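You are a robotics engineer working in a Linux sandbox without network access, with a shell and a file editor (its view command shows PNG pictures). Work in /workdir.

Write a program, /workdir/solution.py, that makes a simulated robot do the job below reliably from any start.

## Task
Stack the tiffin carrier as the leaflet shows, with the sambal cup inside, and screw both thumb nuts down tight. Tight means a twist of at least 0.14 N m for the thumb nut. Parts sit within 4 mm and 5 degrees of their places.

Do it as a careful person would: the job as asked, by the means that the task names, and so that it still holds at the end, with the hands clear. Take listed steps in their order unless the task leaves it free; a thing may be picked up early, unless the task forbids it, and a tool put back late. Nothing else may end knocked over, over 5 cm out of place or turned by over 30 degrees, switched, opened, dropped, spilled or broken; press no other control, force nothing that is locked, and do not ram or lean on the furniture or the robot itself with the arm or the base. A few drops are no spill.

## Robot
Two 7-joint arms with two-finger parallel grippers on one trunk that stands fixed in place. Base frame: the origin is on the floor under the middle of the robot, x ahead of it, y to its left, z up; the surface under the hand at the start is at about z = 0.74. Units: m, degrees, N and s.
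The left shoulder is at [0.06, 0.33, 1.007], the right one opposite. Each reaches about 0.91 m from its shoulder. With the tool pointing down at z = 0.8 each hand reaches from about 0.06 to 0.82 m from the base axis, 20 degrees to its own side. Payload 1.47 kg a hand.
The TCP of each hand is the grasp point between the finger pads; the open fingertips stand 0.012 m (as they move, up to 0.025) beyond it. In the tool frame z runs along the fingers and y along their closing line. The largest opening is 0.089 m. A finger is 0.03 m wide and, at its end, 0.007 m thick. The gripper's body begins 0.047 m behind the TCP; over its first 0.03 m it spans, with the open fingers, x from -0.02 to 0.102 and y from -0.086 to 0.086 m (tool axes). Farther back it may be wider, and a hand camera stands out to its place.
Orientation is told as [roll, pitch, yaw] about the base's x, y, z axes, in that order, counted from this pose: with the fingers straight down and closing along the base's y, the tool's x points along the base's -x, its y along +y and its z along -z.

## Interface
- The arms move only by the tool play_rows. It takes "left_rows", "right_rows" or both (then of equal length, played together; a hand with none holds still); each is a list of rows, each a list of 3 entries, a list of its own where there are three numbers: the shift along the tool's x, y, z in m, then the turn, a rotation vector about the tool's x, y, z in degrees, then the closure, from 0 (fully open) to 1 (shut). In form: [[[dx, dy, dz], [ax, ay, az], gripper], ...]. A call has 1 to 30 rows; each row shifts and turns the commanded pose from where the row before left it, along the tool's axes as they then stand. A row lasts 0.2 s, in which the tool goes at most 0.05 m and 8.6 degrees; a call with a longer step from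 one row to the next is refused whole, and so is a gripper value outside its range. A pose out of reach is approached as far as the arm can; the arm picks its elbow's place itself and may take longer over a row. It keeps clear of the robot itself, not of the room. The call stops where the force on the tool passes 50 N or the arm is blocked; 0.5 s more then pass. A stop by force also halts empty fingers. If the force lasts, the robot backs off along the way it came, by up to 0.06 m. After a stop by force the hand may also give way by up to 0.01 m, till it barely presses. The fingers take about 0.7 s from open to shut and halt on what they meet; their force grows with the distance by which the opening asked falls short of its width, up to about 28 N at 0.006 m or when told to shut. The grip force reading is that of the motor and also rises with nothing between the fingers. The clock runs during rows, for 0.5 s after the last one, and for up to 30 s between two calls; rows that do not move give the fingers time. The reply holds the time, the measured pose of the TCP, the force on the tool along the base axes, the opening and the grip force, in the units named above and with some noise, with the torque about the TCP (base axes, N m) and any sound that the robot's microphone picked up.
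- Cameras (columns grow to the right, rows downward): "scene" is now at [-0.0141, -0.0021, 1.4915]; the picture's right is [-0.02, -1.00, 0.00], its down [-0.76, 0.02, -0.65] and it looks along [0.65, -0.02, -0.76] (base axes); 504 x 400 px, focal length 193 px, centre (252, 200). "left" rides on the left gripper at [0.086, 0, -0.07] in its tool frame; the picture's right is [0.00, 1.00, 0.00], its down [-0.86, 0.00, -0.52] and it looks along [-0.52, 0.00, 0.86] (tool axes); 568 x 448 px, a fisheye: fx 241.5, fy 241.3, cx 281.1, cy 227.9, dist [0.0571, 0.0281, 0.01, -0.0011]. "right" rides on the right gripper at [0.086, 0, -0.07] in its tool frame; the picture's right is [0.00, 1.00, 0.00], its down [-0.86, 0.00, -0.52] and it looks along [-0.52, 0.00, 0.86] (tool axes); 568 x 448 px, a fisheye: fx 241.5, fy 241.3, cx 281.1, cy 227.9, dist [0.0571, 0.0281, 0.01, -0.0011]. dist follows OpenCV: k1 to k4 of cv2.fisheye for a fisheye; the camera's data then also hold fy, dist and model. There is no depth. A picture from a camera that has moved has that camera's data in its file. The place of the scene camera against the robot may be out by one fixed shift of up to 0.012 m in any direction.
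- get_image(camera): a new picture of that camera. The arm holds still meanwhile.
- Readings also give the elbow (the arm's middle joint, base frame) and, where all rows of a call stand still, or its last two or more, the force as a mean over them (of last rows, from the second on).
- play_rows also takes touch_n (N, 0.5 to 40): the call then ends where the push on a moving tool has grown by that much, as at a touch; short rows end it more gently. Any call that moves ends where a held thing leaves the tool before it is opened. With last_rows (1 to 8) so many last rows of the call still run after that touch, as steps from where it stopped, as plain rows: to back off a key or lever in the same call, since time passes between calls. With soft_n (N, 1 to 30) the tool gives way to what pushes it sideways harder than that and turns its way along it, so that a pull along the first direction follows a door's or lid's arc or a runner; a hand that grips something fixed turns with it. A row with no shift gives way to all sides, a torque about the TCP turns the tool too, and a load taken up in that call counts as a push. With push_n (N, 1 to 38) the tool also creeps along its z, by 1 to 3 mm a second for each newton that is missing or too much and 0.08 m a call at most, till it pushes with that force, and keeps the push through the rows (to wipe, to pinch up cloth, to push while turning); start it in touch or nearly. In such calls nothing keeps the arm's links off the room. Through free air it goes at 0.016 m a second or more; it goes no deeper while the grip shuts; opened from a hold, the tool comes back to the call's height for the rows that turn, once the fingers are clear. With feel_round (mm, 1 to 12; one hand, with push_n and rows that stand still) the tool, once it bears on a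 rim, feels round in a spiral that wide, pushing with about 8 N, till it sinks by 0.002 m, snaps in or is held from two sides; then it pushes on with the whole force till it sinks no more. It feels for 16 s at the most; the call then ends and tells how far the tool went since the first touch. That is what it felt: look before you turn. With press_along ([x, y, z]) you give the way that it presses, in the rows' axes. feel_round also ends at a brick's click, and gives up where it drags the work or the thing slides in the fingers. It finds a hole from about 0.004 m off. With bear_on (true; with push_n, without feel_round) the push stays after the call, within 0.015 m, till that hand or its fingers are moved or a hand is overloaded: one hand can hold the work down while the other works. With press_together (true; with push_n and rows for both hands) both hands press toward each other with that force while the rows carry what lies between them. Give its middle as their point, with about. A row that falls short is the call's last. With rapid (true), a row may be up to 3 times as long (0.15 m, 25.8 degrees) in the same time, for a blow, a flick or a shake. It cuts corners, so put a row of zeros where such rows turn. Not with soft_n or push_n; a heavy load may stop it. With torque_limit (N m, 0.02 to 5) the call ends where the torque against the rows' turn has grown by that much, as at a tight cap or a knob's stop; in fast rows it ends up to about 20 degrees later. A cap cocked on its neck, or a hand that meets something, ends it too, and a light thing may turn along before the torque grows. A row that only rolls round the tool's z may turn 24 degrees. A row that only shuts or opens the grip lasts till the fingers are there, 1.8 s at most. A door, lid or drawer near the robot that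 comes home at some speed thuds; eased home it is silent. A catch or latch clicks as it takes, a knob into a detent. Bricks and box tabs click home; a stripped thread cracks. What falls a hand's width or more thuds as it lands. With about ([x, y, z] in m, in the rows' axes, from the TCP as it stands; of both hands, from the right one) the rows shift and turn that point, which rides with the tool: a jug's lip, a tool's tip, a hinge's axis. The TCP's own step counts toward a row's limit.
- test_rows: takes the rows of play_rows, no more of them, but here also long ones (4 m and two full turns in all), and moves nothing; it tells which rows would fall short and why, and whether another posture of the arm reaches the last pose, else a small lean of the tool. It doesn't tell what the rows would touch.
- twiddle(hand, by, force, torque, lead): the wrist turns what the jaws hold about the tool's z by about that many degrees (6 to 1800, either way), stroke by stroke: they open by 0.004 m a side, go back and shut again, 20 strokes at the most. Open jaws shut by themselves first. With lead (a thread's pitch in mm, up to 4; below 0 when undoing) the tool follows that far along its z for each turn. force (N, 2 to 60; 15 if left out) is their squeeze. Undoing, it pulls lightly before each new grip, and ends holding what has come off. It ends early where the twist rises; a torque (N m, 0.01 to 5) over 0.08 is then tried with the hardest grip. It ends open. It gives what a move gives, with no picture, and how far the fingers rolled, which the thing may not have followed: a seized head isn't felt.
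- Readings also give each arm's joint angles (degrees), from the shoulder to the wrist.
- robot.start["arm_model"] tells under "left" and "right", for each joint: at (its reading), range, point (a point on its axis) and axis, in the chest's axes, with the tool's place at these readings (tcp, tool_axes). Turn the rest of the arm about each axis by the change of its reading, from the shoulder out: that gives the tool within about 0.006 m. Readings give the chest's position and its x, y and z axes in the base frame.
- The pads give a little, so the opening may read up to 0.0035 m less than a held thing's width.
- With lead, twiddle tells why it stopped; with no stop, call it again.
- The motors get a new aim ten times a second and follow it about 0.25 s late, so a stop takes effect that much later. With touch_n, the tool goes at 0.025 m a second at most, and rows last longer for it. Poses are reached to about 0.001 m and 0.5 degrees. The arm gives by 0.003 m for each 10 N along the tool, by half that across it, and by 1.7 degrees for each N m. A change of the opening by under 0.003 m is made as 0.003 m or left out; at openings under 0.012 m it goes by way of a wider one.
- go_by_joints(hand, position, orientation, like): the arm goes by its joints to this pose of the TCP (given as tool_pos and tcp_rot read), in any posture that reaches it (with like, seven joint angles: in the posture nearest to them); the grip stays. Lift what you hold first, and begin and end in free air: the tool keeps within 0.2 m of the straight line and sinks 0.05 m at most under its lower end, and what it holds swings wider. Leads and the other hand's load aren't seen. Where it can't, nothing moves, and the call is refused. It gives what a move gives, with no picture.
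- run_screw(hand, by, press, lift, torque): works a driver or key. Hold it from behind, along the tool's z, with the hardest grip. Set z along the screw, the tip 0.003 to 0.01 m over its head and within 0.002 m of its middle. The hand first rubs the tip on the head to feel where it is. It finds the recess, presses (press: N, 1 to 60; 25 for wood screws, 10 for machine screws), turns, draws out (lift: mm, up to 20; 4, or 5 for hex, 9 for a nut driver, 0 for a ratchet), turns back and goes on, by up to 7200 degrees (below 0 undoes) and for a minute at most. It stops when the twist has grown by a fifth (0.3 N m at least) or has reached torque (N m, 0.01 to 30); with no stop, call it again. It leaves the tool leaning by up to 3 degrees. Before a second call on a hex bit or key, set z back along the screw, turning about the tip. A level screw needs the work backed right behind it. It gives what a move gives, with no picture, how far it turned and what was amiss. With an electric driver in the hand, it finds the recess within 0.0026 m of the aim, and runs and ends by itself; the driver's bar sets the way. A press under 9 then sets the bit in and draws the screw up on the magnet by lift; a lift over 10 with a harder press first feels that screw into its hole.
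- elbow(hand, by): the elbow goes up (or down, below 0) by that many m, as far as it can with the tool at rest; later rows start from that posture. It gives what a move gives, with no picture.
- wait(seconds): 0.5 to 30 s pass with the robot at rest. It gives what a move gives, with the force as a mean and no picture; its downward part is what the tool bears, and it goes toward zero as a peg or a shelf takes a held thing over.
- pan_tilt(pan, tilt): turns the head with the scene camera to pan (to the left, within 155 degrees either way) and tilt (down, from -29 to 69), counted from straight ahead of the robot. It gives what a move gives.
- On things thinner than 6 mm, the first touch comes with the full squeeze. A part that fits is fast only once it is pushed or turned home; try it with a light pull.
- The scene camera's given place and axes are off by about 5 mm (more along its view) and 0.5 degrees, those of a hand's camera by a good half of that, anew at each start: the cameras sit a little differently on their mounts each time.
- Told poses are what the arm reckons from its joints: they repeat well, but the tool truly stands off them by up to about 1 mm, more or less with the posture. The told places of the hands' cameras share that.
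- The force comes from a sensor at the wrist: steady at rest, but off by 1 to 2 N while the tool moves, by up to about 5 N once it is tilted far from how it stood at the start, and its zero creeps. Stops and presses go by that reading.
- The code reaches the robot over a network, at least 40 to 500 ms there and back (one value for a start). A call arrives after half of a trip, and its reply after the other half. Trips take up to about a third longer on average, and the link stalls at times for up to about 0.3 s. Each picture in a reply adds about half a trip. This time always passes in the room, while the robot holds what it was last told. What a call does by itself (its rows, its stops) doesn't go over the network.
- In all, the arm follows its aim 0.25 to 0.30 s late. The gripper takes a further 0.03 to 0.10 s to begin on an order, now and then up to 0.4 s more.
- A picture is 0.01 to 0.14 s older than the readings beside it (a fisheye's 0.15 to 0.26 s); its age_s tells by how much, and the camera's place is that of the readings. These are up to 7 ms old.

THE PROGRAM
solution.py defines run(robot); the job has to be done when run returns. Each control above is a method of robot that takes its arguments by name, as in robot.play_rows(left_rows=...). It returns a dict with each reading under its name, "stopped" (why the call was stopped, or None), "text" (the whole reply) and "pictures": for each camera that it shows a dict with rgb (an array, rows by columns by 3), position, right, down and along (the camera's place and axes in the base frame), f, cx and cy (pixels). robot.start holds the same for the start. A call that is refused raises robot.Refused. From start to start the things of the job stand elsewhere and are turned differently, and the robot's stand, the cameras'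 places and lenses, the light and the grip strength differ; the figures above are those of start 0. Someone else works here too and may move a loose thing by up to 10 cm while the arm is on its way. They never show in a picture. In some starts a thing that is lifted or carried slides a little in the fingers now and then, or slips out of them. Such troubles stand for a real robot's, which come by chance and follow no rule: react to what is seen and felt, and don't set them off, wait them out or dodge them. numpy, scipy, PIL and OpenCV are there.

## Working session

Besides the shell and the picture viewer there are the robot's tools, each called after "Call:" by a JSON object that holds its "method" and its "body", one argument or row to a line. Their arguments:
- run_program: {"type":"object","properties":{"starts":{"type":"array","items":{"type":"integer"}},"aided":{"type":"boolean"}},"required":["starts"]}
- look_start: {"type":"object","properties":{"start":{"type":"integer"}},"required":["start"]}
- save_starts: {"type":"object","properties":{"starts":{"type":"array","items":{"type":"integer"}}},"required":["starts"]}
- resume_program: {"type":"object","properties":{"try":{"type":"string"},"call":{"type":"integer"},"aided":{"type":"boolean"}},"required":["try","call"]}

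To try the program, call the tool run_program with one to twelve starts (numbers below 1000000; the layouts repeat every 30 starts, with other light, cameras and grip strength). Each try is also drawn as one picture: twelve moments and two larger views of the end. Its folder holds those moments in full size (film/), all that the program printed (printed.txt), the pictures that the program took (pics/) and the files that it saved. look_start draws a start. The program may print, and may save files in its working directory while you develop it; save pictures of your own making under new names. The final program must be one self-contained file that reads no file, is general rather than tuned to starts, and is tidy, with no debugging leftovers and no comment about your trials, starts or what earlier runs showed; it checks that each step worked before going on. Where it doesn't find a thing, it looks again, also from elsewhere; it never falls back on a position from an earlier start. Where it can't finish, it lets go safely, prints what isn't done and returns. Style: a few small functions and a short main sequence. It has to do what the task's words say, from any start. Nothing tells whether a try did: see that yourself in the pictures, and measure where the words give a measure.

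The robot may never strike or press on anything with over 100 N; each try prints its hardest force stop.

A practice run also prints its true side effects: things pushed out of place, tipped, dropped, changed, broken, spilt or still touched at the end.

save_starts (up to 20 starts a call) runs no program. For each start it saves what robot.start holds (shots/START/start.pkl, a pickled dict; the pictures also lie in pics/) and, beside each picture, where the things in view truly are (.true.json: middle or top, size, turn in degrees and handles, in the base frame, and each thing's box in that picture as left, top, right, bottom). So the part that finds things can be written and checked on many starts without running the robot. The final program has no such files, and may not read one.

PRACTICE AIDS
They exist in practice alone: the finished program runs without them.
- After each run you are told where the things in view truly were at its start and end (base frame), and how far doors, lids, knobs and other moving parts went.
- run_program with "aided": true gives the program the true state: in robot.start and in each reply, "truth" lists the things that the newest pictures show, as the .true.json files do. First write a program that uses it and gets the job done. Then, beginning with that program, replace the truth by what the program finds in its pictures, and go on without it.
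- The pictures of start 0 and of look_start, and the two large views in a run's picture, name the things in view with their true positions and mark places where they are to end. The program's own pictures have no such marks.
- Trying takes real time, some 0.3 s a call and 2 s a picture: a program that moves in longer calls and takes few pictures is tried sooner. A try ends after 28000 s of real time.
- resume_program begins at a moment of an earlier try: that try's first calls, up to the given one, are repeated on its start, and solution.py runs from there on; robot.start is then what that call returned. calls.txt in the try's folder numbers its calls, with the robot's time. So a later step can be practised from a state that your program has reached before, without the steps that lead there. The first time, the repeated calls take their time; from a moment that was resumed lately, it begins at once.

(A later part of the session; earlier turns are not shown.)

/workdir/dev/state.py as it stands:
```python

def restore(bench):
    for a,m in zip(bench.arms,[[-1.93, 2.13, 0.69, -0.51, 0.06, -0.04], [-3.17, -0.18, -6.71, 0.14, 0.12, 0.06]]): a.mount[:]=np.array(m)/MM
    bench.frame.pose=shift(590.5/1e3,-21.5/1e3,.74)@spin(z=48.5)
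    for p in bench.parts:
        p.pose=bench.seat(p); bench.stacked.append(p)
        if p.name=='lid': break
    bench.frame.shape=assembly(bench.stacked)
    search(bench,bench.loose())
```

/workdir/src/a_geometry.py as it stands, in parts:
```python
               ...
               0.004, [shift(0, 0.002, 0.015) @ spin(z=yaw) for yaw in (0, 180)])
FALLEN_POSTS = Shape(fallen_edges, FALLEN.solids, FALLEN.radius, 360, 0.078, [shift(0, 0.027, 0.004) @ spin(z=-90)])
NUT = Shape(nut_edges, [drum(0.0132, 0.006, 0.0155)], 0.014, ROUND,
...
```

```bash
cd /workdir && cat src/e_task.py
```

```text
# ---------------------------------------------------------------- handling

HOVER = 0.06
TRIES = 6
TIGHT = 0.25
PITCH = 0.001
STROKE = 120
NUT_DOWN = 0.198
SPIRAL = [shift(0.0009 * n ** 0.5 * np.cos(2.4 * n), 0.0009 * n ** 0.5 * np.sin(2.4 * n)) for n in range(16)]


def gap_for(shape):
    """The opening with which the fingers go round a thing."""
    return shape.width + (0.013 if shape.width > 0.02 else 0.024)


def grasp_at(shape, hold, lean=0):
    """The tool's pose in the thing's axes."""
    return hold @ DOWN @ spin(y=lean) @ shift(z=-fingertips(shape.width))


def holds_it(arm, shape):
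    return -0.003 < arm.read("opening") - shape.width < 0.0015


def strain(arm, tool, rise, hand, obstacles):
    """How awkward this pose of the hand is; above 100 the arm cannot take it. Near the body
    the hand must not lean much, or the arm swings its elbow out."""
    slack, twist = min(arm.slack(tool), arm.slack(raised(tool, rise))), abs(arm.twist(tool))
    cramped = arm.slack(tool) > 0.2 and tool[:2, 2] @ unit(arm.wrist(tool)[:2]) > 0.2
    if slack < 0.005 or twist > 155 or cramped:
        return 1000
    near = obstacles[np.linalg.norm(obstacles - tool[:3, 3], axis=1) < 0.2]
    room = distance(hand, carry(np.linalg.inv(tool), near)) if len(near) else 1
    return 1000 * max(0, 0.015 - room) + 3000 * max(0, -room) + 200 * max(0, 0.02 - slack) + twist / 100


def plan_grasp(bench, arms, thing, goals, rise, leans):
    """The easiest way to take the thing to one of the goals: an arm, its pose in the thing's axes, the goal.
    The hand comes and goes from above, so all that lies under an obstacle is barred too."""
    shape, starts, best = thing.shape, [], (100, None)
    hand = hand_solids(gap_for(shape), shape.width)
    tops = np.concatenate([other.points() for other in bench.others(thing)])
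    obstacles = np.concatenate([tops[tops[:, 2] > TABLE + drop] - [0, 0, drop] for drop in np.arange(0, 0.25, 0.04)])
    for arm, turn, hold, lean in itertools.product(arms, shape.turns, shape.holds, leans):
        grasp = grasp_at(shape, turn @ hold, lean)
        cost = lean / 2 + shape.is_round * abs(hold - shape.holds[0])[:3, 3] @ [500, 500, 1500]
        starts.append((cost + strain(arm, thing.pose @ grasp, HOVER, hand, obstacles), arm, grasp))
    for (cost, arm, grasp), goal in itertools.product(sorted(starts, key=lambda entry: entry[0]), goals):
        if cost < best[0]:
            cost += strain(arm, goal @ grasp, rise, hand, obstacles)
            best = min(best, (cost, (arm, grasp, goal)), key=lambda entry: entry[0])
    if best[1] is None:
        raise Failed(f"the {thing.name} is out of reach")
    return best[1]


def look_again(bench, arm, thing):
    view = arm.look()
    recognise(bench, thing, view, 0.02, FAINT if thing is bench.frame else CLEAR)
    if thing is not bench.frame:
        stand_on_ground(bench, thing, view)


def take(bench, arms, thing, *wishes):
    """Looks at the thing from above and from close by, and grips it; returns the plan of the grasp."""
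    arm, grasp, _ = plan_grasp(bench, arms, thing, *wishes)
    bench.make_way(arm)
    arm.travel(raised(thing.pose @ grasp, CRUISE - (thing.pose @ grasp)[2, 3]))
    look_again(bench, arm, thing)
    _, grasp, goal = plan_grasp(bench, [arm], thing, *wishes)
    arm.travel(raised(thing.pose @ grasp, HOVER))
    look_again(bench, arm, thing)
    arm.grip(gap_for(thing.shape))
    arm.settle(raised(thing.pose @ grasp, 0.04))
    if arm.feel_down(thing.pose @ grasp):
        raise Failed(f"the fingers do not go round the {thing.name}")
    arm.grip(0)
    if not holds_it(arm, thing.shape):
        raise Failed(f"the fingers do not close on the {thing.name}")
    arm.load = arm.pose()
    return arm, grasp, goal


def measure_in_hand(arm, part, held):
    """The part's pose in the tool's axes, from a new picture: it may have slid in the fingers."""
    view, shape, tool = arm.look(), part.shape, arm.pose()
    pitch = 6 if shape is TIN else 1.5
    spread = [0.004, 0.004, 0.004, 1, 1, 0] if shape.is_round else [0.004, 0.002, 0.004, 2, pitch, 3]
    slides = [tool @ shift(x, 0, z) @ held for x in (0, -0.005, 0.005) for z in (0, 0.006)]
    score, pose = best_fit(shape, slides, [view], spread)
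    if shape is TIN:
        score, pose = best_fit(shape, [pose @ spin(z=yaw) for yaw in range(-15, 16, 3)], [view], spread, ROUGH)
    if not holds_it(arm, shape) or score < FAINT or abs(step_between(tool @ held, pose)[3:5]).max() > 12:
        raise Failed(f"the {part.name} does not sit right in the fingers")
    return np.linalg.inv(tool) @ pose


def release(arm, opening, rise):
    arm.load = None
    arm.grip(opening)
    arm.go(arm.within_reach(raised(arm.pose(), rise)), stride=0.02)
    arm.grip(FULL_OPENING)


def let_go(arm):
    """Sets down whatever the hand holds, where it was taken if that can be reached, and lifts the hand clear."""
    if arm.carries() and apart(arm.pose(), arm.load) > 0.01:
        with contextlib.suppress(Failed):
            arm.travel(raised(arm.load, HOVER))
    if arm.carries():
        arm.feel_down(raised(arm.pose(), (arm.load - arm.pose())[2, 3] - 0.01))
    if arm.closure > 0:
        release(arm, min(FULL_OPENING, max(0.03, arm.read("opening") + 0.012)), HOVER)


def lower(arm, part, held, seat):
    """Lowers the held part by touch and tells whether it came to rest in its seat; if not, lifts it out again."""
    goal, rise = seat @ np.linalg.inv(held), part.entry - part.seat[2]
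    if arm.slack(raised(goal, rise)) < 0.002:
        raise Failed(f"the {part.name} has slid too far in the fingers")
    arm.settle(raised(goal, rise))
    for _ in range(3):
        touched = arm.feel_down(raised(goal, -0.01))
        too_high = (arm.pose() @ held - seat)[2, 3]
        if too_high < 0.001:
            break
    if touched and too_high < 0.003:
        return True
    arm.move(raised(arm.pose(), rise + 0.008 - too_high))
    return False


def put_on(bench, arm, part):
    """Carries the part from the table to its seat; where it catches, tries the spots round about."""
    if bench.measured != (arm, part.seat[0]):
        inspect(bench, arm, part)
    rise, seats = part.entry - part.seat[2], [bench.seat(part) @ turn for turn in part.shape.turns]
    _, _, seat = take(bench, [arm], part, seats, rise, (0, 8, 16))
    held = np.linalg.inv(arm.pose()) @ part.pose
    arm.move(raised(arm.pose(), 0.03))
    held = measure_in_hand(arm, part, held)
    arm.travel(raised(seat, rise + 0.01) @ np.linalg.inv(held))
    for aside in SPIRAL:
        held = measure_in_hand(arm, part, held)
        if lower(arm, part, held, aside @ seat):
            return release(arm, gap_for(part.shape) - 0.004, max(rise, 0.04))
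    raise Failed(f"the {part.name} does not go into its place")


def stand_up(bench, arm, handle):
    """Lays the fallen handle on a tray with its grip inwards, then takes it by its posts and tips it on to its plate."""
    ground = bench.nearest_tray(handle) or handle
    spot = shift(*ground.pose[:2, 3], TABLE + TRAY_FLOOR) @ spin(z=90 + 90 * arm.sign)
    for shape, goals, lean in ((FALLEN, [spot @ spin(z=yaw) for yaw in (0, -35, 35)], 0),
                               (FALLEN_POSTS, [spot @ spin(x=83)], -10)):
        handle.shape = shape
        _, grasp, goal = take(bench, [arm], handle, goals, HOVER, [lean])
        handle.pose, arm.load = upright(goal, goal[2, 3]), goal @ grasp
        let_go(arm)


def tried(bench, step, *arguments):
    """Runs a step and tells whether it worked; if not, the hands let go safely."""
    try:
        step(bench, *arguments)
        return True
    except (Failed, bench.robot.Refused) as trouble:
        print(f"Trouble: {trouble}")
        for arm in bench.arms:
            let_go(arm)
        return False


def shows_seated(bench, arm, part):
    """Whether the part shows in its seat, to this hand's camera or else to the other's."""
    return any(tried(bench, check_seated, eye, part) for eye in sorted(bench.arms, key=lambda other: other is not arm))


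def stack(bench, part):
    for _ in range(TRIES):
        arm = bench.arm_for(part)
        if part.shape is FALLEN:
            tried(bench, stand_up, arm, part)
        elif tried(bench, put_on, arm, part):
            shows_seated(bench, arm, part)
        else:
            tried(bench, check_seated, arm, part, SURE)
        if part in bench.stacked:
            return
        tried(bench, search, bench.loose())
    raise Failed(f"the {part.name} is not on the carrier")


def confirm(bench, part):
    """Makes sure that a stacked part is still in its seat."""
    if not shows_seated(bench, min(bench.arms, key=lambda arm: apart(arm.pose(), part.pose)), part):
        bench.stacked.remove(part)
        raise Failed(f"the {part.name} has left its place")


def turn_nut(bench, arm, nut):
    """Turns the nut down its thread until the wrist feels the twist of a tight nut."""
    height, seat = nut.seat[2], bench.seat(nut)
    grasp = shift(*nut.pose[:2, 3] - seat[:2, 3]) @ seat @ grasp_at(NUT, NUT.holds[0])
    across = min((spin_about(grasp, yaw) for yaw in (0, 180)), key=lambda pose: abs(arm.twist(pose)))
    start = spin_about(across, -STROKE / 2)
    bench.make_way(arm)
    arm.travel(raised(start, 0.04))
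    arm.grip(gap_for(NUT))
    arm.settle(raised(start, 0.04))
    if arm.feel_down(start):
        raise Failed(f"the fingers do not go round the {nut.name}")
    for _ in range(5):
        arm.reading = arm.robot.twiddle(hand=arm.side, by=6 * STROKE, lead=1000 * PITCH, torque=TIGHT, force=15)
        nut.seat[2] = max(NUT_DOWN, nut.seat[2] - PITCH * arm.reading.get("fingers rolled", 0) / 360)
        if arm.reading["stopped"]:
            break
        arm.settle(shift(*arm.pose()[:2, 3] - start[:2, 3], nut.seat[2] - height) @ start)
    if "torque asked for" not in (arm.reading["stopped"] or "") or nut.seat[2] > NUT_DOWN + PITCH:
        raise Failed(f"the {nut.name} does not get tight")
    release(arm, gap_for(NUT), 0.04)


def screw_down(bench, nut):
    arm = max(bench.arms, key=lambda arm: arm.slack(nut.pose @ DOWN) + 0.05 * (arm in bench.measured))
    if arm not in bench.measured:
        shows_seated(bench, arm, nut)
    for _ in range(TRIES):
        tight = tried(bench, turn_nut, arm, nut)
        if shows_seated(bench, arm, nut) and tight:
            return bench.tightened.append(nut)
    raise Failed(f"the {nut.name} is not screwed down")


def ease(bench, pose):
    """The least slack that the arms have for their work on a frame at this pose."""
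    needs = [(bench.arm_for(part), part.seat[0]) for part in bench.loose()]
    return min(arm.slack(pose @ shift(x, 0, 0.26) @ DOWN) for arm, x in needs)


def work_spot(bench):
    """The handiest pose for the frame in the lane between the trays, no nearer than the small parts stand."""
    here = bench.frame.pose
    large = np.array([part.pose[1, 3] for part in bench.parts if part.shape in (TIN, LID)])
    lane = (large[large > here[1, 3]].min() + large[large < here[1, 3]].max()) / 2
    front = np.median([part.pose[0, 3] for part in bench.loose() if part.shape not in (TIN, LID)])
    obstacles = np.concatenate([part.points() for part in bench.loose()])[:, :2]
    spots = [shift(x, y, here[2, 3]) @ spin(z=yaw)
             for x in np.arange(front, max(front, here[0, 3]) + 0.005, 0.01)
             for y in lane + np.linspace(-0.04, 0.04, 9) for yaw in heading(here) + np.arange(-90, 91, 10)
             if abs(y - lane) + FRAME.radius * abs(np.sin(np.radians(yaw))) < 0.114
             and np.hypot(*(obstacles - [x, y]).T).min() > FRAME.radius + 0.015]
    return max([here] + spots, key=lambda spot: min(ease(bench, spot), 0.03) - 0.02 * apart(spot, here)
               - 2e-5 * abs(step_between(here, spot)[5]))


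def draw_near(bench):
    """Lifts the frame by a rod and sets it where both hands can work above it."""
    frame = bench.frame
    arm, grasp, goal = take(bench, bench.arms, frame, [work_spot(bench)], HOVER, range(0, 41, 8))
    start, way = frame.pose, step_between(frame.pose, goal) * [1, 1, 0, 0, 0, 1]
    for share in np.linspace(0, 1, 5):
        frame.pose = start @ nudge(way * share)
        arm.load = frame.pose @ grasp
        arm.move(raised(arm.load, 0.012))
    let_go(arm)


def prepare(bench):
    search(bench, [bench.frame] + bench.loose())
    if ease(bench, bench.frame.pose) < 0.015:
        draw_near(bench)
    for arm in bench.arms:
        calibrate(bench, arm)
    if ease(bench, bench.frame.pose) < 0.006:
        raise Failed("the frame stands too far away")


def assemble(bench):
    if not any(tried(bench, prepare) for _ in range(3)):
        raise Failed("the parts are not ready to be stacked")
    for part in bench.parts:
        stack(bench, part)
    for nut in bench.nuts:
        stack(bench, nut)
        confirm(bench, bench.handle)
        tried(bench, screw_down, nut)


def run(robot):
    bench = Bench(robot)
    tried(bench, assemble)
    tried(bench, Bench.make_way, None)
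    undone = [f"put on the {part.name}" for part in bench.loose()]
    undone += [f"tighten the {nut.name}" for nut in bench.nuts if nut not in bench.tightened]
    print("Not done: " + ", ".join(undone) if undone else "The carrier is stacked and both thumb nuts are tight.")
```

```bash
cd /workdir && cat dev/mk.sh dev/harness.py dev/topple.py dev/tail.py dev/cases.py dev/mkres.py; cat runs/037_start243/dev.txt | head -80
```

```text
#!/bin/bash
cd /workdir; cat "$@" > solution.py; python3 -c "import ast;ast.parse(open('solution.py').read())"; wc -l solution.py

# ================= dev harness
import pickle
np.set_printoptions(precision=4,suppress=True,linewidth=200)
LOG=[]; TAG=['']; NCALL=[0]
class Spy:
    def __init__(s,r): s._r=r; s.start=r.start; s.Refused=r.Refused; s.truth=r.start.get('truth'); s.f=open('trace.txt','w')
    def __getattr__(s,n):
        def call(**k):
            NCALL[0]+=1
            try: r=getattr(s._r,n)(**k)
            except Exception as e:
                s.f.write(f'{NCALL[0]} {n} REFUSED {e}\n'); s.f.flush(); raise
            if r.get('truth'): s.truth=r['truth']
            h='left' if 'left_rows' in k or k.get('hand')=='left' else 'right' if 'right_rows' in k or k.get('hand')=='right' else getattr(s,'h','left')
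            s.h=h
            o={a:b for a,b in k.items() if not a.endswith('_rows')}
            if h+'_tool_pos' in r:
                s.f.write(f"{NCALL[0]} {n} {h[0]} n={len(k.get(h+'_rows',[]))} {o} t={r['time']} p={r[h+'_tool_pos']} r={r[h+'_tcp_rot']} F={r[h+'_wrist_force']} T={r[h+'_wrist_torque']} o={r[h+'_opening']} g={r[h+'_gripper_force']} J={r[h+'_joint angles']} e={r[h+'_elbow']} {r['stopped'] or ''}\n")
                extra=[l for l in r['text'].split('\n') if not l.startswith(('left_','right_','time','chest','head'))]
                if extra: s.f.write('      | '+' | '.join(extra)[:600]+'\n')
            else: s.f.write(f'{NCALL[0]} {n} {o}\n')
            s.f.flush(); return r
        return call
_look=Arm.look
def _spy_look(self,tag=None):
    v=_look(self); n=len(LOG); tag=tag or f'{n}{TAG[0]}'; LOG.append(tag); v.tag=tag
    with open('log.pkl','ab') as f: pickle.dump((tag,self.side,{k:x for k,x in self.reading.items() if k not in('pictures','arm_model')},v.picture,self.mount.copy(),self.robot.truth,NCALL[0]),f)
    return v
Arm.look=_spy_look
def P(T): return '(%.1f %.1f %.1f y%.1f t%.1f)'%(*(T[:3,3]*1000),heading(T),tilt(T))
def show(a,tag=''): print('#%d'%NCALL[0],tag,P(a.pose()),'F',a.read('wrist_force'),'T',a.read('wrist_torque'),'o',a.read('opening'),a.reading['stopped'] or '')
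def true_pose(robot,name,near=None):
    L=[t for t in robot.truth or [] if t['name'].startswith(name)]
    if not L: return None
    t=min(L,key=lambda t:np.hypot(*(np.array(t['centre'][:2])-near[:2,3]))) if near is not None else L[0]
    return shift(*t['centre'][:2],t['foot_top_z'][0])@spin(z=t['yaw'])

def htruth():
    t=[t for t in SPY[0].truth or [] if t['name'].startswith('carrying')]
    return (t[0]['centre'],t[0]['yaw'],t[0]['tilt']) if t else None
def topple(bench,dx,dy,yaw,roll):
    h=bench.handle; arm=bench.arm_for(h); tray=bench.nearest_tray(h)
    goal=shift(tray.pose[0,3]+dx,tray.pose[1,3]+dy,TABLE+0.004)@spin(z=yaw)
    _,grasp,goal=take(bench,[arm],h,[goal@t for t in HANDLE.turns],HOVER,[0])
    tool=raised(goal@grasp,0.03)
    arm.travel(tool); arm.move(shift(*tool[:3,3])@spin(z=yaw)@spin(x=roll)@spin(z=-yaw)@shift(*-tool[:3,3])@tool)
    arm.load=None; arm.grip(0.05); arm.move(arm.pose()@shift(z=-0.06)); arm.grip(FULL_OPENING)
def assemble(bench):
    restore(bench); h=bench.handle
    for case in CASES:
        if not tried(bench,topple,*case): break
        tried(bench,search,[h]); say('TOPPLED',case,htruth(),'fallen' if h.shape is FALLEN else 'standing')
        for _ in range(2):
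            if h.shape is FALLEN:
                tried(bench,stand_up,bench.arm_for(h),h); tried(bench,search,[h]); say('STOOD',htruth(),'fallen' if h.shape is FALLEN else 'standing')
        if h.shape is FALLEN: break
    stack(bench,h)
NAMES={'frame':'carrier frame','green tin':'green','yellow tin':'yellow','red tin':'red','sambal cup':'sambal','lid':'tiffin lid','handle':'carrying','first thumb nut':'thumb','second thumb nut':'thumb','tray':('beige','cream')}
DEV=open('dev.txt','w'); SPY=[None]
def say(*a): _print('#%d'%NCALL[0],*a,file=DEV,flush=True)
def err(th,pose=None):
    pose=th.pose if pose is None else pose
    T=true_pose(SPY[0],NAMES[th.name],pose) if pose is not None else None
    if T is None: return ''
    return 'err(%.1f %.1f %.1f y%.1f)'%(*((pose-T)[:3,3]*1000),0 if th.shape.is_round else wrap(heading(pose)-heading(T),180))
def wrapfn(name,after,before=None):
    f=globals()[name]
    def g(*a,**k):
        if before: before(*a)
        r=f(*a,**k); after(r,*a); return r
    g.__name__=name; globals()[name]=g
LASTM=[]
def ms(): m=list(LASTM); LASTM.clear(); return m[-4:]
def settag(t): TAG[0]=t
MM=[1e3,1e3,1e3,1,1,1]
wrapfn('best_fit',lambda r,*a: LASTM.append(round(float(r[0]),2)))
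wrapfn('look_again',lambda r,b,a,th: say(' see',th.name,LOG[-1],P(th.pose),err(th),ms()))
wrapfn('calibrate',lambda r,b,a: say('cal',a.side,(a.mount*MM).round(2),P(b.frame.pose),err(b.frame),ms()),lambda *a:settag('cal'))
wrapfn('inspect',lambda r,b,a,*x: say(' inspect',LOG[-1],a.side,P(b.frame.pose),err(b.frame),ms()),lambda *a:settag('insp'))
wrapfn('search',lambda r,b,*a: [say(' found',th.name,P(th.pose),err(th)) for th in b.others(None)]+ms(),lambda *a:settag('search'))
wrapfn('wall_hue',lambda r,b,t,v: say(' hue %.0f'%r,P(t.pose)))
wrapfn('take',lambda r,b,a,th,*x: say(' took',th.name,r[0].side,P(r[1]),r[0].read('opening')),lambda *a:settag('take'))
wrapfn('measure_in_hand',lambda r,a,p,h: say(' inhand',LOG[-1],(step_between(h,r)*MM).round(1),err(p,a.pose()@r),ms()),lambda *a:settag('hand'))
wrapfn('lower',lambda r,a,p,h,s: say(' lower',r,(step_between(s,a.pose()@h)*MM).round(1),a.read('wrist_force')))
wrapfn('turn_nut',lambda r,b,a,n: say(' turned',n.seat[2]))
wrapfn('check_seated',lambda r,b,a,p,*x: say('seated',p.name,(step_between(b.seat(p),p.pose)*MM).round(1),ms(),'t',a.reading['time']))
_print=print
def print(*a,**k):
    if 'file' not in k: say('!!',*a,ms())
    _print(*a,**k)
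_run=run
def run(robot):
    SPY[0]=Spy(robot)
    try: _run(SPY[0])
    except Exception:
        import traceback; say(traceback.format_exc()); raise
CASES=[(-0.09,0,90,55),(-0.06,0,90,-55)]
import sys,re
run,after=sys.argv[1],sys.argv[2]
L=open(f'/workdir/runs/{run}/dev.txt').read().split('\n')
M={}
for l in L:
    m=re.match(r'#\d+ cal (\w+) \[(.*?)\]',l)
    if m: M[m[1]]=[float(x) for x in m[2].split()]
i=next(i for i,l in enumerate(L) if 'seated '+after in l)
x,y,yaw=re.search(r'\(([-\d.]+) ([-\d.]+) [\d.]+ y([-\d.]+)',L[i-1]).groups()
open('/workdir/dev/state.py','w').write(f'''
def restore(bench):
    for a,m in zip(bench.arms,{[M['left'],M['right']]}): a.mount[:]=np.array(m)/MM
    bench.frame.pose=shift({x}/1e3,{y}/1e3,.74)@spin(z={yaw})
    for p in bench.parts:
        p.pose=bench.seat(p); bench.stacked.append(p)
        if p.name=={after!r}: break
    bench.frame.shape=assembly(bench.stacked)
    search(bench,bench.loose())
''')
print('resume at',L[i].split()[0])
#8  found frame (590.5 -21.5 740.0 y48.5 t0.0) err(-0.5 0.5 0.0 y-0.5)
#8  found tray (695.2 -345.1 740.2 y86.5 t0.0) err(-0.8 0.9 0.2 y0.5)
#8  found tray (679.0 219.6 740.1 y90.8 t0.0) err(1.0 0.6 0.1 y-0.2)
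#8  found handle (602.3 -319.3 742.6 y86.7 t0.0) err(0.3 0.7 -1.4 y0.7)
#8  found first thumb nut (585.1 133.8 742.7 y-0.0 t0.0) err(1.1 0.8 -1.3 y0.0)
#8  found second thumb nut (583.2 303.5 741.9 y-0.0 t0.0) err(1.2 0.5 -2.1 y0.0)
#11  see handle 2take (601.5 -319.2 744.0 y86.2 t0.0) err(-0.5 0.8 0.0 y0.2) [0.8]
#15  see handle 3take (601.9 -319.7 744.0 y86.2 t0.0) err(-0.1 0.3 0.0 y0.2) [0.83]
#21  took handle right (0.0 -0.0 51.0 y180.0 t0.0) 0.0168
#37  found frame (590.5 -21.5 740.0 y48.5 t0.0) err(-0.5 0.5 0.0 y-0.5)
#37  found tray (696.1 -344.9 741.1 y86.5 t0.0) err(0.1 1.1 1.1 y0.5)
#37  found tray (678.8 218.6 740.4 y90.8 t0.0) err(0.8 -0.4 0.4 y-0.2)
#37  found handle (588.7 -348.1 741.5 y89.7 t0.0) err(0.7 -1.1 -2.5 y0.7)
#37  found first thumb nut (585.1 133.8 742.7 y-0.0 t0.0) err(1.1 0.8 -1.3 y0.0)
#37  found second thumb nut (583.2 303.5 741.9 y-0.0 t0.0) err(1.2 0.5 -2.1 y0.0)
#37 TOPPLED (-0.09, 0, 90, 55) ([0.588, -0.347, 0.769], 89.0, 0) standing
#40  see handle 6take (588.4 -347.0 744.0 y88.7 t0.0) err(0.4 -0.0 0.0 y-0.3) [0.8]
#44  see handle 7take (588.2 -346.2 744.0 y88.8 t0.0) err(0.2 0.8 0.0 y-0.2) [0.83]
#49  took handle right (-0.0 0.0 51.0 y-0.0 t0.0) 0.0168
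#64  found frame (590.5 -21.5 740.0 y48.5 t0.0) err(-0.5 0.5 0.0 y-0.5)
#64  found tray (695.9 -345.2 740.4 y86.5 t0.0) err(-0.1 0.8 0.4 y0.5)
#64  found tray (679.6 219.5 741.1 y90.9 t0.0) err(1.6 0.5 1.1 y-0.1)
#64  found handle (656.2 -346.7 741.8 y-93.6 t0.0) err(-24.8 2.3 2.8 y-0.6)
#64  found first thumb nut (585.1 133.8 742.7 y-0.0 t0.0) err(1.1 0.8 -1.3 y0.0)
#64  found second thumb nut (583.2 303.5 741.9 y-0.0 t0.0) err(1.2 0.5 -2.1 y0.0)
#64 TOPPLED (-0.06, 0, 90, -55) ([0.681, -0.349, 0.754], 87.0, 97) fallen
#67  see handle 10take (655.8 -348.2 744.0 y-93.5 t0.0) err(-25.2 0.8 5.0 y-0.5) [0.8]
#71  see handle 11take (655.5 -343.6 744.0 y-91.9 t0.0) err(-25.5 5.4 5.0 y1.1) [0.76]
#77  took handle right (0.0 2.0 39.6 y180.0 t0.0) 0.004
#88  see handle 12take (700.5 -344.7 744.0 y0.3 t0.0) err(0.5 -24.7 5.0 y0.3) [0.73]
#92  see handle 13take (701.1 -344.6 744.0 y0.5 t0.0) err(1.1 -24.6 5.0 y0.5) [0.44]
#98 !! Trouble: the fingers do not close on the handle []
#109  found frame (590.5 -21.5 740.0 y48.5 t0.0) err(-0.5 0.5 0.0 y-0.5)
#109  found tray (695.4 -344.9 740.4 y86.5 t0.0) err(-0.6 1.1 0.4 y0.5)
#109  found tray (679.4 219.5 740.8 y90.8 t0.0) err(1.4 0.5 0.8 y-0.2)
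#109  found handle (704.0 -344.4 741.9 y-1.1 t0.0) err(2.0 -24.4 2.9 y-1.1)
#109  found first thumb nut (585.1 133.8 742.7 y-0.0 t0.0) err(1.1 0.8 -1.3 y0.0)
#109  found second thumb nut (583.2 303.5 741.9 y-0.0 t0.0) err(1.2 0.5 -2.1 y0.0)
#109 STOOD ([0.702, -0.32, 0.754], -180.0, 97) fallen
#112  see handle 16take (703.3 -344.8 744.0 y1.1 t0.0) err(1.3 -24.8 5.0 y1.1) [0.68]
#116  see handle 17take (699.4 -345.3 744.0 y-0.4 t0.0) err(-2.6 -25.3 5.0 y-0.4) [0.66]
#122  took handle right (0.0 2.0 39.6 y180.0 t0.0) 0.004
#130  see handle 18take (701.9 -345.6 744.0 y-0.4 t0.0) err(-0.1 -24.6 5.0 y-0.4) [0.69]
#134  see handle 19take (702.7 -345.4 744.0 y-0.1 t0.0) err(0.7 -24.4 5.0 y-0.1) [0.69]
#140 !! Trouble: the fingers do not close on the handle []
#151  found frame (590.5 -21.5 740.0 y48.5 t0.0) err(-0.5 0.5 0.0 y-0.5)
#151  found tray (695.9 -345.3 740.7 y86.4 t0.0) err(-0.1 0.7 0.7 y0.4)
#151  found tray (679.2 219.0 740.7 y90.8 t0.0) err(1.2 0.0 0.7 y-0.2)
#151  found handle (703.4 -345.7 740.9 y-0.0 t0.0) err(0.4 -24.7 1.9 y-0.0)
#151  found first thumb nut (585.1 133.8 742.7 y-0.0 t0.0) err(1.1 0.8 -1.3 y0.0)
#151  found second thumb nut (583.2 303.5 741.9 y-0.0 t0.0) err(1.2 0.5 -2.1 y0.0)
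#151 STOOD ([0.703, -0.321, 0.754], 180.0, 97) fallen
#154  see handle 22take (702.7 -346.0 744.0 y0.5 t0.0) err(-0.3 -25.0 5.0 y0.5) [0.76]
#158  see handle 23take (701.0 -346.7 744.0 y0.7 t0.0) err(-2.0 -25.7 5.0 y0.7) [0.72]
#164  took handle right (0.0 2.0 39.6 y180.0 t0.0) 0.004
#172  see handle 24take (702.5 -346.8 744.0 y0.3 t0.0) err(-0.5 -24.8 5.0 y-0.7) [0.7]
#176  see handle 25take (703.7 -346.8 744.0 y0.8 t0.0) err(0.7 -24.8 5.0 y-0.2) [0.65]
#181 !! Trouble: the fingers do not close on the handle []
#193  found frame (590.5 -21.5 740.0 y48.5 t0.0) err(-0.5 0.5 0.0 y-0.5)
#193  found tray (695.4 -345.7 740.7 y86.4 t0.0) err(-0.6 0.3 0.7 y0.4)
#193  found tray (678.9 219.3 740.3 y90.8 t0.0) err(0.9 0.3 0.3 y-0.2)
#193  found handle (703.0 -347.2 742.2 y-0.1 t0.0) err(0.0 -25.2 3.2 y-0.1)
#193  found first thumb nut (583.2 303.3 742.1 y-0.0 t0.0) err(1.2 0.3 -1.9 y0.0)
#193  found second thumb nut (585.7 133.7 742.7 y-0.0 t0.0) err(1.7 0.7 -1.3 y0.0)
#196  see handle 28take (703.8 -346.9 744.0 y1.3 t0.0) err(0.8 -24.9 5.0 y1.3) [0.75]
#200  see handle 29take (701.5 -347.5 744.0 y1.3 t0.0) err(-1.5 -25.5 5.0 y1.3) [0.68]
#206  took handle right (0.0 2.0 39.6 y180.0 t0.0) 0.004
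#214  see handle 30take (702.8 -347.5 744.0 y1.6 t0.0) err(-0.2 -24.5 5.0 y-0.4) [0.65]
#218  see handle 31take (704.2 -346.9 744.0 y1.9 t0.0) err(1.2 -23.9 5.0 y-0.1) [0.64]
#224 !! Trouble: the fingers do not close on the handle []
#236  found frame (590.5 -21.5 740.0 y48.5 t0.0) err(-0.5 0.5 0.0 y-0.5)
#236  found tray (695.6 -345.3 740.9 y86.5 t0.0) err(-0.4 0.7 0.9 y0.5)
#236  found tray (678.7 219.1 740.5 y90.8 t0.0) err(0.7 0.1 0.5 y-0.2)
#236  found handle (704.4 -347.4 742.0 y1.6 t0.0) err(0.4 -24.4 3.0 y-0.4)
#236  found first thumb nut (585.1 133.3 742.6 y-0.0 t0.0) err(1.1 0.3 -1.4 y0.0)
#236  found second thumb nut (582.8 304.0 742.0 y-0.0 t0.0) err(0.8 1.0 -2.0 y0.0)
#239  see handle 34take (704.2 -347.1 744.0 y2.5 t0.0) err(0.2 -24.1 5.0 y0.5) [0.78]
#243  see handle 35take (703.3 -348.1 744.0 y2.4 t0.0) err(-0.7 -25.1 5.0 y0.4) [0.62]
#248  took handle right (0.0 2.0 39.6 y180.0 t0.0) 0.004
#256  see handle 36take (704.7 -347.0 744.0 y2.3 t0.0) err(0.7 -24.0 5.0 y0.3) [0.69]
```

```bash
cd /workdir && sed -n 80,110p runs/037_start243/trace.txt | cut -c1-260; ls runs/037_start243 runs/037_start243/pics | head -120
```

```text
      | right joints allow a turn about the tool's z of: [210.0, -360.0]
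56 play_rows r n=1 {} t=644.4 p=[0.587, -0.3444, 0.8593] r=[-54.9, 0.3, 89.8] F=[-0.4, 0.3, -0.7] T=[-0.05, -0.13, -0.04] o=0.0883 g=0.0 J=[-11.7, 20.3, 10.1, 150.6, 0.7, -45.5, 85.3] e=[0.2088, -0.351, 1.264] 
      | right joints allow a turn about the tool's z of: [210.0, -360.0]
57 play_rows r n=5 {} t=646.5 p=[0.5863, -0.346, 1.0256] r=[-54.8, 0.3, 89.6] F=[-0.6, 0.6, -0.6] T=[-0.08, -0.15, -0.07] o=0.0883 g=0.0 J=[-3.9, -11.3, -4.2, 147.7, -27.2, -12.3, 111.2] e=[0.054, -0.3329, 1.305] 
      | right joints allow a turn about the tool's z of: [160.0, -340.0]
58 go_by_joints r n=0 {'hand': 'right', 'position': [0.48, -0.3215, 1.0499999999999998], 'orientation': [0.0, 0.0, -178.8406008292854], 'like': [-2.696240761627223, -11.348120380813612, 3.85563993234184, 111.34812038081361, 0.0, 75.0, -0.0]} t=649.9 p=[0.4794,
59 go_by_joints l n=0 {'hand': 'left', 'position': [0.5666842318718378, 0.37388247365318594, 1.0528809631465563], 'orientation': [0.0, 21.999999999999993, -175.05012757715855], 'like': [-4.949872422841408, -11.984152726015509, 0.0, 111.98415272601551, 0.0, 75.
60 wait l n=0 {'seconds': 0.5} t=653.2 p=[0.5668, 0.3736, 1.0529] r=[-0.1, 21.9, -174.9] F=[0.0, -0.7, 0.1] T=[0.12, -0.01, 0.03] o=0.0888 g=0.2 J=[-28.5, -11.3, 22.0, 121.5, 6.1, 47.2, -4.2] e=[0.0611, 0.3081, 1.304] 
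61 get_image {'camera': 'left'}
62 go_by_joints r n=0 {'hand': 'right', 'position': [0.5671850132100542, -0.41287040840842854, 1.0528809631465563], 'orientation': [0.0, 21.999999999999993, 170.7202799767659], 'like': [-9.279720023234097, -10.956319398137836, 0.0, 110.95631939813784, 0.0, 75.
63 wait r n=0 {'seconds': 0.5} t=670.5 p=[0.5671, -0.4126, 1.0527] r=[-0.2, 22.0, 170.9] F=[-0.7, 0.3, -0.9] T=[-0.08, -0.15, 0.0] o=0.0883 g=0.0 J=[-5.5, -9.5, -3.6, 120.6, -0.6, 46.9, 0.2] e=[0.063, -0.334, 1.3052] 
64 get_image {'camera': 'right'}
65 go_by_joints r n=0 {'hand': 'right', 'position': [0.6582311359122325, -0.34686260138109976, 1.025], 'orientation': [0.0, -1.2722218725854067e-14, 86.4050268547518], 'like': [25.0, 25.285951578828033, -26.614593547958098, 74.71404842117197, 0.0, 75.0, 91.980
66 wait r n=0 {'seconds': 0.5} t=690.3 p=[0.6585, -0.3461, 1.0248] r=[-0.1, 0.0, 86.3] F=[-1.0, 0.2, -0.8] T=[-0.06, -0.15, -0.02] o=0.0883 g=0.0 J=[15.5, 26.7, -23.9, 74.0, 10.6, 81.3, 86.0] e=[0.2341, -0.3041, 1.2472] 
67 get_image {'camera': 'right'}
68 go_by_joints r n=0 {'hand': 'right', 'position': [0.6577616459410373, -0.34829372263748537, 1.025], 'orientation': [0.0, -1.2722218725854067e-14, 86.51558463706642], 'like': [25.0, 25.180694492453014, -26.752916167777624, 74.81930550754699, 0.0, 75.0, 91.73
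69 play_rows r n=5 {} t=695.1 p=[0.6569, -0.3482, 0.8434] r=[0.2, 0.0, 86.8] F=[-0.9, 0.2, -1.0] T=[-0.06, -0.14, 0.0] o=0.0883 g=0.0 J=[15.5, 33.6, -21.1, 93.7, 14.0, 55.4, 82.7] e=[0.2611, -0.2941, 1.2239] 
      | right joints allow a turn about the tool's z of: [110.0, -290.0]
70 wait r n=0 {'seconds': 0.5} t=696.6 p=[0.657, -0.3479, 0.8437] r=[0.1, 0.0, 86.8] F=[-0.8, 0.1, -0.9] T=[-0.05, -0.12, 0.0] o=0.0883 g=0.0 J=[15.5, 33.6, -21.2, 93.8, 14.0, 55.4, 82.7] e=[0.2611, -0.2941, 1.2239] 
71 get_image {'camera': 'right'}
72 play_rows r n=1 {} t=699.6 p=[0.657, -0.348, 0.8437] r=[0.1, 0.0, 86.8] F=[-0.9, 0.3, -0.9] T=[-0.07, -0.14, 0.0] o=0.028 g=0.1 J=[15.5, 33.6, -21.2, 93.8, 14.0, 55.4, 82.7] e=[0.2611, -0.2941, 1.2239] 
      | right joints allow a turn about the tool's z of: [110.0, -290.0]
73 play_rows r n=1 {} t=700.8 p=[0.6578, -0.3432, 0.8236] r=[0.1, 0.0, 87.8] F=[-0.8, 0.2, -0.7] T=[-0.05, -0.12, -0.01] o=0.0285 g=0.0 J=[15.5, 35.3, -20.4, 94.6, 14.6, 52.9, 81.9] e=[0.267, -0.2921, 1.2183] 
      | right joints allow a turn about the tool's z of: [110.0, -290.0]
74 wait r n=0 {'seconds': 0.5} t=702.3 p=[0.6578, -0.3431, 0.8236] r=[0.0, 0.0, 87.8] F=[-0.8, 0.3, -0.8] T=[-0.06, -0.12, 0.0] o=0.0285 g=0.0 J=[15.5, 35.2, -20.4, 94.6, 14.6, 52.8, 81.9] e=[0.267, -0.2921, 1.2183] 
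75 play_rows r n=1 {} t=703.5 p=[0.6586, -0.3442, 0.8236] r=[0.1, 0.0, 88.3] F=[-0.8, 0.3, -0.9] T=[-0.07, -0.12, 0.0] o=0.0285 g=0.1 J=[15.3, 35.4, -20.3, 94.3, 14.5, 52.9, 81.3] e=[0.2669, -0.2922, 1.2171] 
      | right joints allow a turn about the tool's z of: [110.0, -290.0]
76 play_rows r n=9 {'touch_n': 4} t=706.3 p=[0.6576, -0.3437, 0.7836] r=[0.1, 0.0, 88.3] F=[-0.7, 0.0, -0.8] T=[-0.03, -0.11, 0.0] o=0.028 g=0.2 J=[14.7, 39.0, -19.1, 95.5, 16.0, 48.2, 80.5] e=[0.2802, -0.2899, 1.203] 
      | right joints allow a turn about the tool's z of: [110.0, -290.0]
77 play_rows r n=1 {} t=707.9 p=[0.6577, -0.3437, 0.7839] r=[0.0, 0.0, 88.3] F=[-0.5, 0.0, -0.8] T=[-0.04, -0.11, 0.0] o=0.004 g=21.6 J=[14.7, 39.0, -19.1, 95.5, 16.0, 48.3, 80.5] e=[0.2801, -0.29, 1.2041] 
      | right joints allow a turn about the tool's z of: [110.0, -290.0]
runs/037_start243:
calls.txt
dev.txt
film
film.png
log.pkl
pics
printed.txt
solution.py
trace.txt

runs/037_start243/pics:
295_right.json
295_right.png
299_left.json
299_left.png
304_right.json
304_right.png
307_right.json
307_right.png
312_right.json
312_right.png
331_left.json
331_left.png
335_right.json
335_right.png
339_right.json
339_right.png
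343_right.json
343_right.png
361_left.json
361_left.png
364_right.json
364_right.png
368_right.json
368_right.png
372_right.json
372_right.png
390_right.json
390_right.png
394_right.json
394_right.png
408_left.json
408_left.png
412_right.json
412_right.png
415_right.json
415_right.png
419_right.json
419_right.png
434_right.json
434_right.png
438_right.json
438_right.png
453_left.json
453_left.png
456_right.json
456_right.png
459_right.json
459_right.png
464_right.json
464_right.png
478_right.json
478_right.png
482_right.json
482_right.png
496_left.json
496_left.png
500_right.json
500_right.png
503_right.json
503_right.png
508_right.json
508_right.png
522_right.json
522_right.png
526_right.json
526_right.png
541_left.json
541_left.png
545_right.json
545_right.png
548_right.json
548_right.png
552_right.json
552_right.png
566_right.json
566_right.png
570_right.json
570_right.png
583_left.json
583_left.png
586_right.json
586_right.png
590_right.json
590_right.png
594_right.json
594_right.png
608_right.json
608_right.png
612_right.json
612_right.png
626_left.json
626_left.png
629_right.json
629_right.png
632_right.json
632_right.png
636_right.json
636_right.png
654_right.json
654_right.png
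658_right.json
658_right.png
672_left.json
672_left.png
675_right.json
675_right.png
679_right.json
679_right.png
```

```bash
cd /workdir && grep -nE "^(9[0-9]|10[0-2]) " runs/037_start243/trace.txt | cut -c1-300; grep -nE "^(13[5-9]|14[0-3]|17[7-9]|18[0-3]) " runs/037_start243/trace.txt | cut -c1-200; cat dev/pm.py
```

```text
131:90 play_rows r n=6 {} t=737.5 p=[0.6999, -0.3139, 0.8245] r=[0.1, -10.1, -89.6] F=[-0.7, 0.3, -0.3] T=[-0.07, -0.11, 0.02] o=0.0888 g=0.0 J=[13.0, 42.8, -11.7, 80.5, -2.5, 57.9, -84.8] e=[0.2931, -0.2871, 1.1869] 
133:91 wait r n=0 {'seconds': 0.5} t=738.9 p=[0.7001, -0.3141, 0.8233] r=[0.0, -10.1, -90.0] F=[-0.8, 0.0, -0.7] T=[-0.03, -0.13, 0.03] o=0.0888 g=0.0 J=[13.0, 43.1, -11.7, 80.1, -2.4, 58.2, -84.4] e=[0.2939, -0.2871, 1.1861] 
134:92 get_image {'camera': 'right'}
135:93 play_rows r n=1 {} t=741.4 p=[0.7002, -0.314, 0.8233] r=[0.0, -10.1, -90.0] F=[-0.7, 0.0, -0.6] T=[-0.02, -0.11, 0.02] o=0.0888 g=0.1 J=[13.0, 43.1, -11.7, 80.1, -2.4, 58.2, -84.4] e=[0.2939, -0.2871, 1.1861] 
137:94 play_rows r n=1 {} t=742.8 p=[0.7, -0.3152, 0.8038] r=[0.0, -10.1, -89.5] F=[-0.8, -0.2, -0.9] T=[-0.01, -0.11, 0.02] o=0.0888 g=0.1 J=[12.7, 44.6, -11.4, 81.0, -2.5, 55.8, -84.6] e=[0.2991, -0.2871, 1.18] 
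139:95 wait r n=0 {'seconds': 0.5} t=744.2 p=[0.6999, -0.3152, 0.8037] r=[0.0, -10.1, -89.5] F=[-0.7, -0.1, -0.8] T=[-0.03, -0.1, 0.02] o=0.0888 g=0.0 J=[12.7, 44.6, -11.4, 81.0, -2.5, 55.7, -84.6] e=[0.2991, -0.2871, 1.18] 
140:96 play_rows r n=1 {} t=746.2 p=[0.701, -0.3151, 0.8047] r=[0.0, -10.1, -89.5] F=[-0.8, 0.1, -0.7] T=[-0.05, -0.13, 0.01] o=0.0888 g=0.0 J=[12.6, 44.7, -11.4, 80.6, -2.5, 56.0, -84.6] e=[0.2991, -0.287, 1.179] 
142:97 play_rows r n=9 {'touch_n': 4} t=749.0 p=[0.701, -0.3151, 0.7627] r=[-0.1, -9.6, -89.5] F=[-0.8, 0.1, -0.5] T=[-0.04, -0.13, 0.02] o=0.0888 g=0.1 J=[11.8, 48.6, -10.5, 81.1, -2.2, 51.7, -84.3] e=[0.3099, -0.287, 1.1619] 
144:98 play_rows r n=1 {} t=750.9 p=[0.7013, -0.3148, 0.7637] r=[-0.1, -9.6, -89.5] F=[-0.6, 0.0, 0.8] T=[-0.07, -0.23, 0.0] o=0.0795 g=23.8 J=[11.9, 48.5, -10.5, 81.0, -2.2, 51.8, -84.3] e=[0.3099, -0.287, 1.1619] 
146:99 play_rows r n=1 {} t=752.4 p=[0.701, -0.3148, 0.7628] r=[0.0, -9.6, -89.6] F=[-0.7, 0.1, -0.5] T=[-0.04, -0.12, 0.01] o=0.0888 g=0.0 J=[11.9, 48.5, -10.5, 81.2, -2.2, 51.6, -84.3] e=[0.3098, -0.287, 1.1632] 
148:100 play_rows r n=3 {} t=754.0 p=[0.7007, -0.3147, 0.8228] r=[-0.1, -9.6, -89.5] F=[-0.8, -0.1, -0.9] T=[-0.02, -0.12, 0.02] o=0.0888 g=0.1 J=[11.9, 43.0, -10.4, 80.1, -2.9, 58.1, -84.8] e=[0.2952, -0.29, 1.1859] 
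150:101 play_rows r n=1 {} t=755.1 p=[0.7011, -0.3146, 0.8229] r=[0.0, -9.6, -89.5] F=[-0.7, 0.0, -0.9] T=[-0.04, -0.12, 0.01] o=0.0888 g=0.1 J=[11.9, 43.1, -10.5, 80.0, -2.9, 58.1, -84.8] e=[0.2952, -0.29, 1.1859] 
152:102 play_rows r n=6 {} t=757.4 p=[0.7015, -0.3146, 1.0246] r=[0.0, -9.6, -89.5] F=[-0.6, 0.1, -1.0] T=[-0.07, -0.11, 0.01] o=0.0888 g=0.0 J=[11.3, 38.6, -11.7, 54.1, -2.3, 88.2, -88.4] e=[0.2809, -0.2969, 1.2039] 
198:135 play_rows r n=1 {} t=830.6 p=[0.7021, -0.3158, 0.8231] r=[0.0, -10.0, -90.5] F=[-0.6, 0.1, -0.4] T=[-0.05, -0.09, 0.02] o=0.0888 g=0.1 J=[12.5, 43.5, -11.4, 79.3, -2.5, 58.6, -84.0] e=[0.296, 
200:136 play_rows r n=1 {} t=831.9 p=[0.7033, -0.3155, 0.8047] r=[0.0, -10.0, -90.1] F=[-0.6, 0.1, -0.3] T=[-0.05, -0.11, 0.01] o=0.0888 g=0.1 J=[12.2, 45.2, -11.0, 79.7, -2.6, 56.4, -84.1] e=[0.301, 
202:137 wait r n=0 {'seconds': 0.5} t=833.3 p=[0.703, -0.3155, 0.8042] r=[0.0, -10.0, -90.0] F=[-0.7, 0.1, -0.5] T=[-0.04, -0.12, 0.02] o=0.0888 g=0.1 J=[12.3, 45.2, -11.0, 79.8, -2.6, 56.4, -84.1] e=
203:138 play_rows r n=1 {} t=834.5 p=[0.7028, -0.3156, 0.8031] r=[0.0, -10.0, -90.0] F=[-0.7, 0.3, -0.5] T=[-0.07, -0.13, 0.02] o=0.0888 g=0.0 J=[12.3, 45.2, -11.0, 79.9, -2.6, 56.2, -84.1] e=[0.301, 
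205:139 play_rows r n=8 {'touch_n': 4} t=837.0 p=[0.7026, -0.3166, 0.7629] r=[0.0, -10.0, -90.0] F=[-0.7, 0.0, -0.7] T=[-0.04, -0.1, 0.03] o=0.0888 g=0.1 J=[11.8, 48.8, -10.5, 80.6, -2.6, 52.0, -83.6]
207:140 play_rows r n=1 {} t=839.0 p=[0.7025, -0.3166, 0.7634] r=[0.0, -10.0, -90.1] F=[-0.8, 0.0, -0.3] T=[-0.02, -0.1, 0.02] o=0.0795 g=23.5 J=[11.8, 48.8, -10.5, 80.6, -2.6, 52.0, -83.6] e=[0.3109,
209:141 play_rows r n=1 {} t=840.4 p=[0.7025, -0.3166, 0.7634] r=[0.0, -10.0, -90.1] F=[-0.7, 0.0, -0.5] T=[-0.03, -0.1, 0.02] o=0.0888 g=0.0 J=[11.8, 48.8, -10.5, 80.6, -2.6, 52.0, -83.6] e=[0.3109, 
211:142 play_rows r n=3 {} t=842.1 p=[0.703, -0.3167, 0.8235] r=[0.1, -10.0, -90.1] F=[-0.6, 0.2, -0.3] T=[-0.06, -0.08, 0.01] o=0.0888 g=0.0 J=[11.7, 43.5, -10.4, 79.2, -3.3, 58.5, -84.1] e=[0.296, -
213:143 play_rows r n=1 {} t=843.4 p=[0.7026, -0.3168, 0.8231] r=[0.0, -10.0, -90.1] F=[-0.7, 0.1, -0.6] T=[-0.04, -0.1, 0.01] o=0.0888 g=0.0 J=[11.7, 43.4, -10.4, 79.4, -3.3, 58.4, -84.1] e=[0.296, -
261:177 play_rows r n=1 {} t=931.0 p=[0.7026, -0.317, 0.8228] r=[0.0, -10.0, -90.0] F=[-0.7, 0.1, -0.8] T=[-0.04, -0.09, 0.01] o=0.0888 g=0.0 J=[12.9, 43.5, -12.1, 79.5, -2.0, 58.3, -84.9] e=[0.295, -
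263:178 play_rows r n=1 {} t=932.4 p=[0.7032, -0.317, 0.804] r=[0.0, -10.0, -89.0] F=[-1.0, -0.3, -1.2] T=[-0.01, -0.15, 0.02] o=0.0888 g=0.1 J=[12.6, 45.1, -11.6, 80.2, -2.2, 55.9, -85.5] e=[0.2999, 
265:179 wait r n=0 {'seconds': 0.5} t=933.9 p=[0.7033, -0.317, 0.8039] r=[0.1, -10.0, -89.0] F=[-0.8, -0.2, -0.7] T=[-0.01, -0.12, 0.02] o=0.0888 g=0.0 J=[12.6, 45.0, -11.6, 80.2, -2.2, 55.8, -85.5] e
266:180 play_rows r n=9 {'touch_n': 4} t=936.6 p=[0.7028, -0.3165, 0.7633] r=[0.1, -10.0, -89.5] F=[-0.7, -0.3, -0.5] T=[0.01, -0.1, 0.03] o=0.0888 g=0.1 J=[12.2, 48.8, -11.1, 80.7, -2.1, 51.7, -84.4]
268:181 play_rows r n=1 {} t=938.5 p=[0.7028, -0.3165, 0.7639] r=[0.1, -10.1, -89.5] F=[-0.9, -0.2, -0.6] T=[-0.02, -0.14, 0.02] o=0.0795 g=23.9 J=[12.3, 48.7, -11.1, 80.7, -2.2, 51.8, -84.3] e=[0.311
270:182 play_rows r n=1 {} t=940.0 p=[0.7028, -0.3165, 0.7639] r=[0.1, -10.1, -89.5] F=[-0.7, -0.2, -0.6] T=[0.0, -0.11, 0.02] o=0.0883 g=0.1 J=[12.3, 48.7, -11.1, 80.7, -2.2, 51.8, -84.3] e=[0.3112, 
272:183 play_rows r n=4 {} t=941.8 p=[0.7032, -0.3163, 0.8235] r=[0.1, -10.0, -89.5] F=[-0.8, -0.3, -0.9] T=[0.0, -0.12, 0.02] o=0.0883 g=0.1 J=[12.2, 43.5, -11.1, 79.4, -2.9, 58.3, -84.9] e=[0.2961, 
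import sys,glob,cv2,numpy as np,re
run=sys.argv[1]; out=sys.argv[2]; sc=float(sys.argv[3]); n=int(sys.argv[4]); ims=[]
for k in sys.argv[5:]:
    f=glob.glob(f'/workdir/runs/{run}/pics/{int(k):03d}_*.png')[0]
    im=cv2.imread(f)[::-1,::-1]; im=cv2.resize(im,None,fx=sc,fy=sc,interpolation=cv2.INTER_AREA if sc<1 else cv2.INTER_CUBIC)
    cv2.putText(im,f.split('/')[-1],(3,14),0,.45,(0,255,255),1,cv2.LINE_AA); ims.append(im)
while len(ims)%n: ims.append(ims[0]*0)
cv2.imwrite(out,np.vstack([np.hstack(ims[i:i+n]) for i in range(0,len(ims),n)]))
```

```bash
cd /workdir && sed -i 's/FALLEN.radius, 360, 0.078, /FALLEN.radius, 360, 0.0795, /' src/a_geometry.py && echo "CASES=[(-0.06,0,90,-55),(-0.05,0,90,68)]" > dev/cases.py && python3 dev/mkres.py 030_start243 lid && dev/mk.sh src/*.py dev/harness.py dev/state.py dev/cases.py dev/topple.py dev/tail.py
```

```text
resume at #256
1225 solution.py
```

Call:
{"method": "resume_program", "body": {
  "try": "030_start243",
  "call": 256,
  "aided": true
}}

```text
start 243: the program ran to its end; ended at 899 s after 156 calls; force stops 0; side effects: none; picture: runs/038_start243/film.png
truly, at the start (base frame, m): carrier frame middle [0.649, -0.058, 0.847], turned 133.0 degrees; green tiffin tin middle [0.722, -0.415, 0.773], turned -4.0 degrees; yellow tiffin tin middle [0.712, 0.295, 0.773], turned 1.0 degrees; red tiffin tin middle [0.714, 0.145, 0.773], turned 1.0 degrees; sambal cup middle [0.593, 0.218, 0.761], turned -179.0 degrees; tiffin lid middle [0.755, -0.274, 0.76], turned 176.0 degrees; carrying handle middle [0.602, -0.32, 0.769], turned -94.0 degrees; thumb nut middle [0.582, 0.303, 0.752], turned -179.0 degrees; thumb nut middle [0.584, 0.133, 0.752], turned -179.0 degrees; beige tray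 middle [0.678, 0.219, 0.747], turned -89.0 degrees; hall door lever middle [0.189, 0.572, 1.021], turned to -0.0 degrees (shut 0.0, open 40.0)
truly, at the end (base frame, m): carrier frame middle [0.591, -0.022, 0.847], turned 49.0 degrees; green tiffin tin middle [0.592, -0.021, 0.774], turned 49.0 degrees; yellow tiffin tin middle [0.59, -0.022, 0.826], turned 48.0 degrees; red tiffin tin middle [0.591, -0.022, 0.878], turned 48.0 degrees; tiffin lid middle [0.591, -0.022, 0.917], turned -168.0 degrees; carrying handle middle [0.592, -0.021, 0.958], turned -131.0 degrees; thumb nut middle [0.582, 0.303, 0.752], turned -179.0 degrees; thumb nut middle [0.584, 0.133, 0.752], turned -179.0 degrees; hall door lever middle [0.189, 0.572, 1.021], turned to -0.0 degrees (shut 0.0, open 40.0); cream tray middle [0.696, -0.346, 0.747], turned -94.0 degrees; beige tray middle [0.678, 0.219, 0.747], turned -89.0 degrees
truly, parts that move: hall door lever turns from 0 (shut) to 40 (open) degrees: -0 at the start, -0 to -0 on the way, -0 at the end
Not done: put on the first thumb nut, put on the second thumb nut, tighten the first thumb nut, tighten the second thumb nut
```

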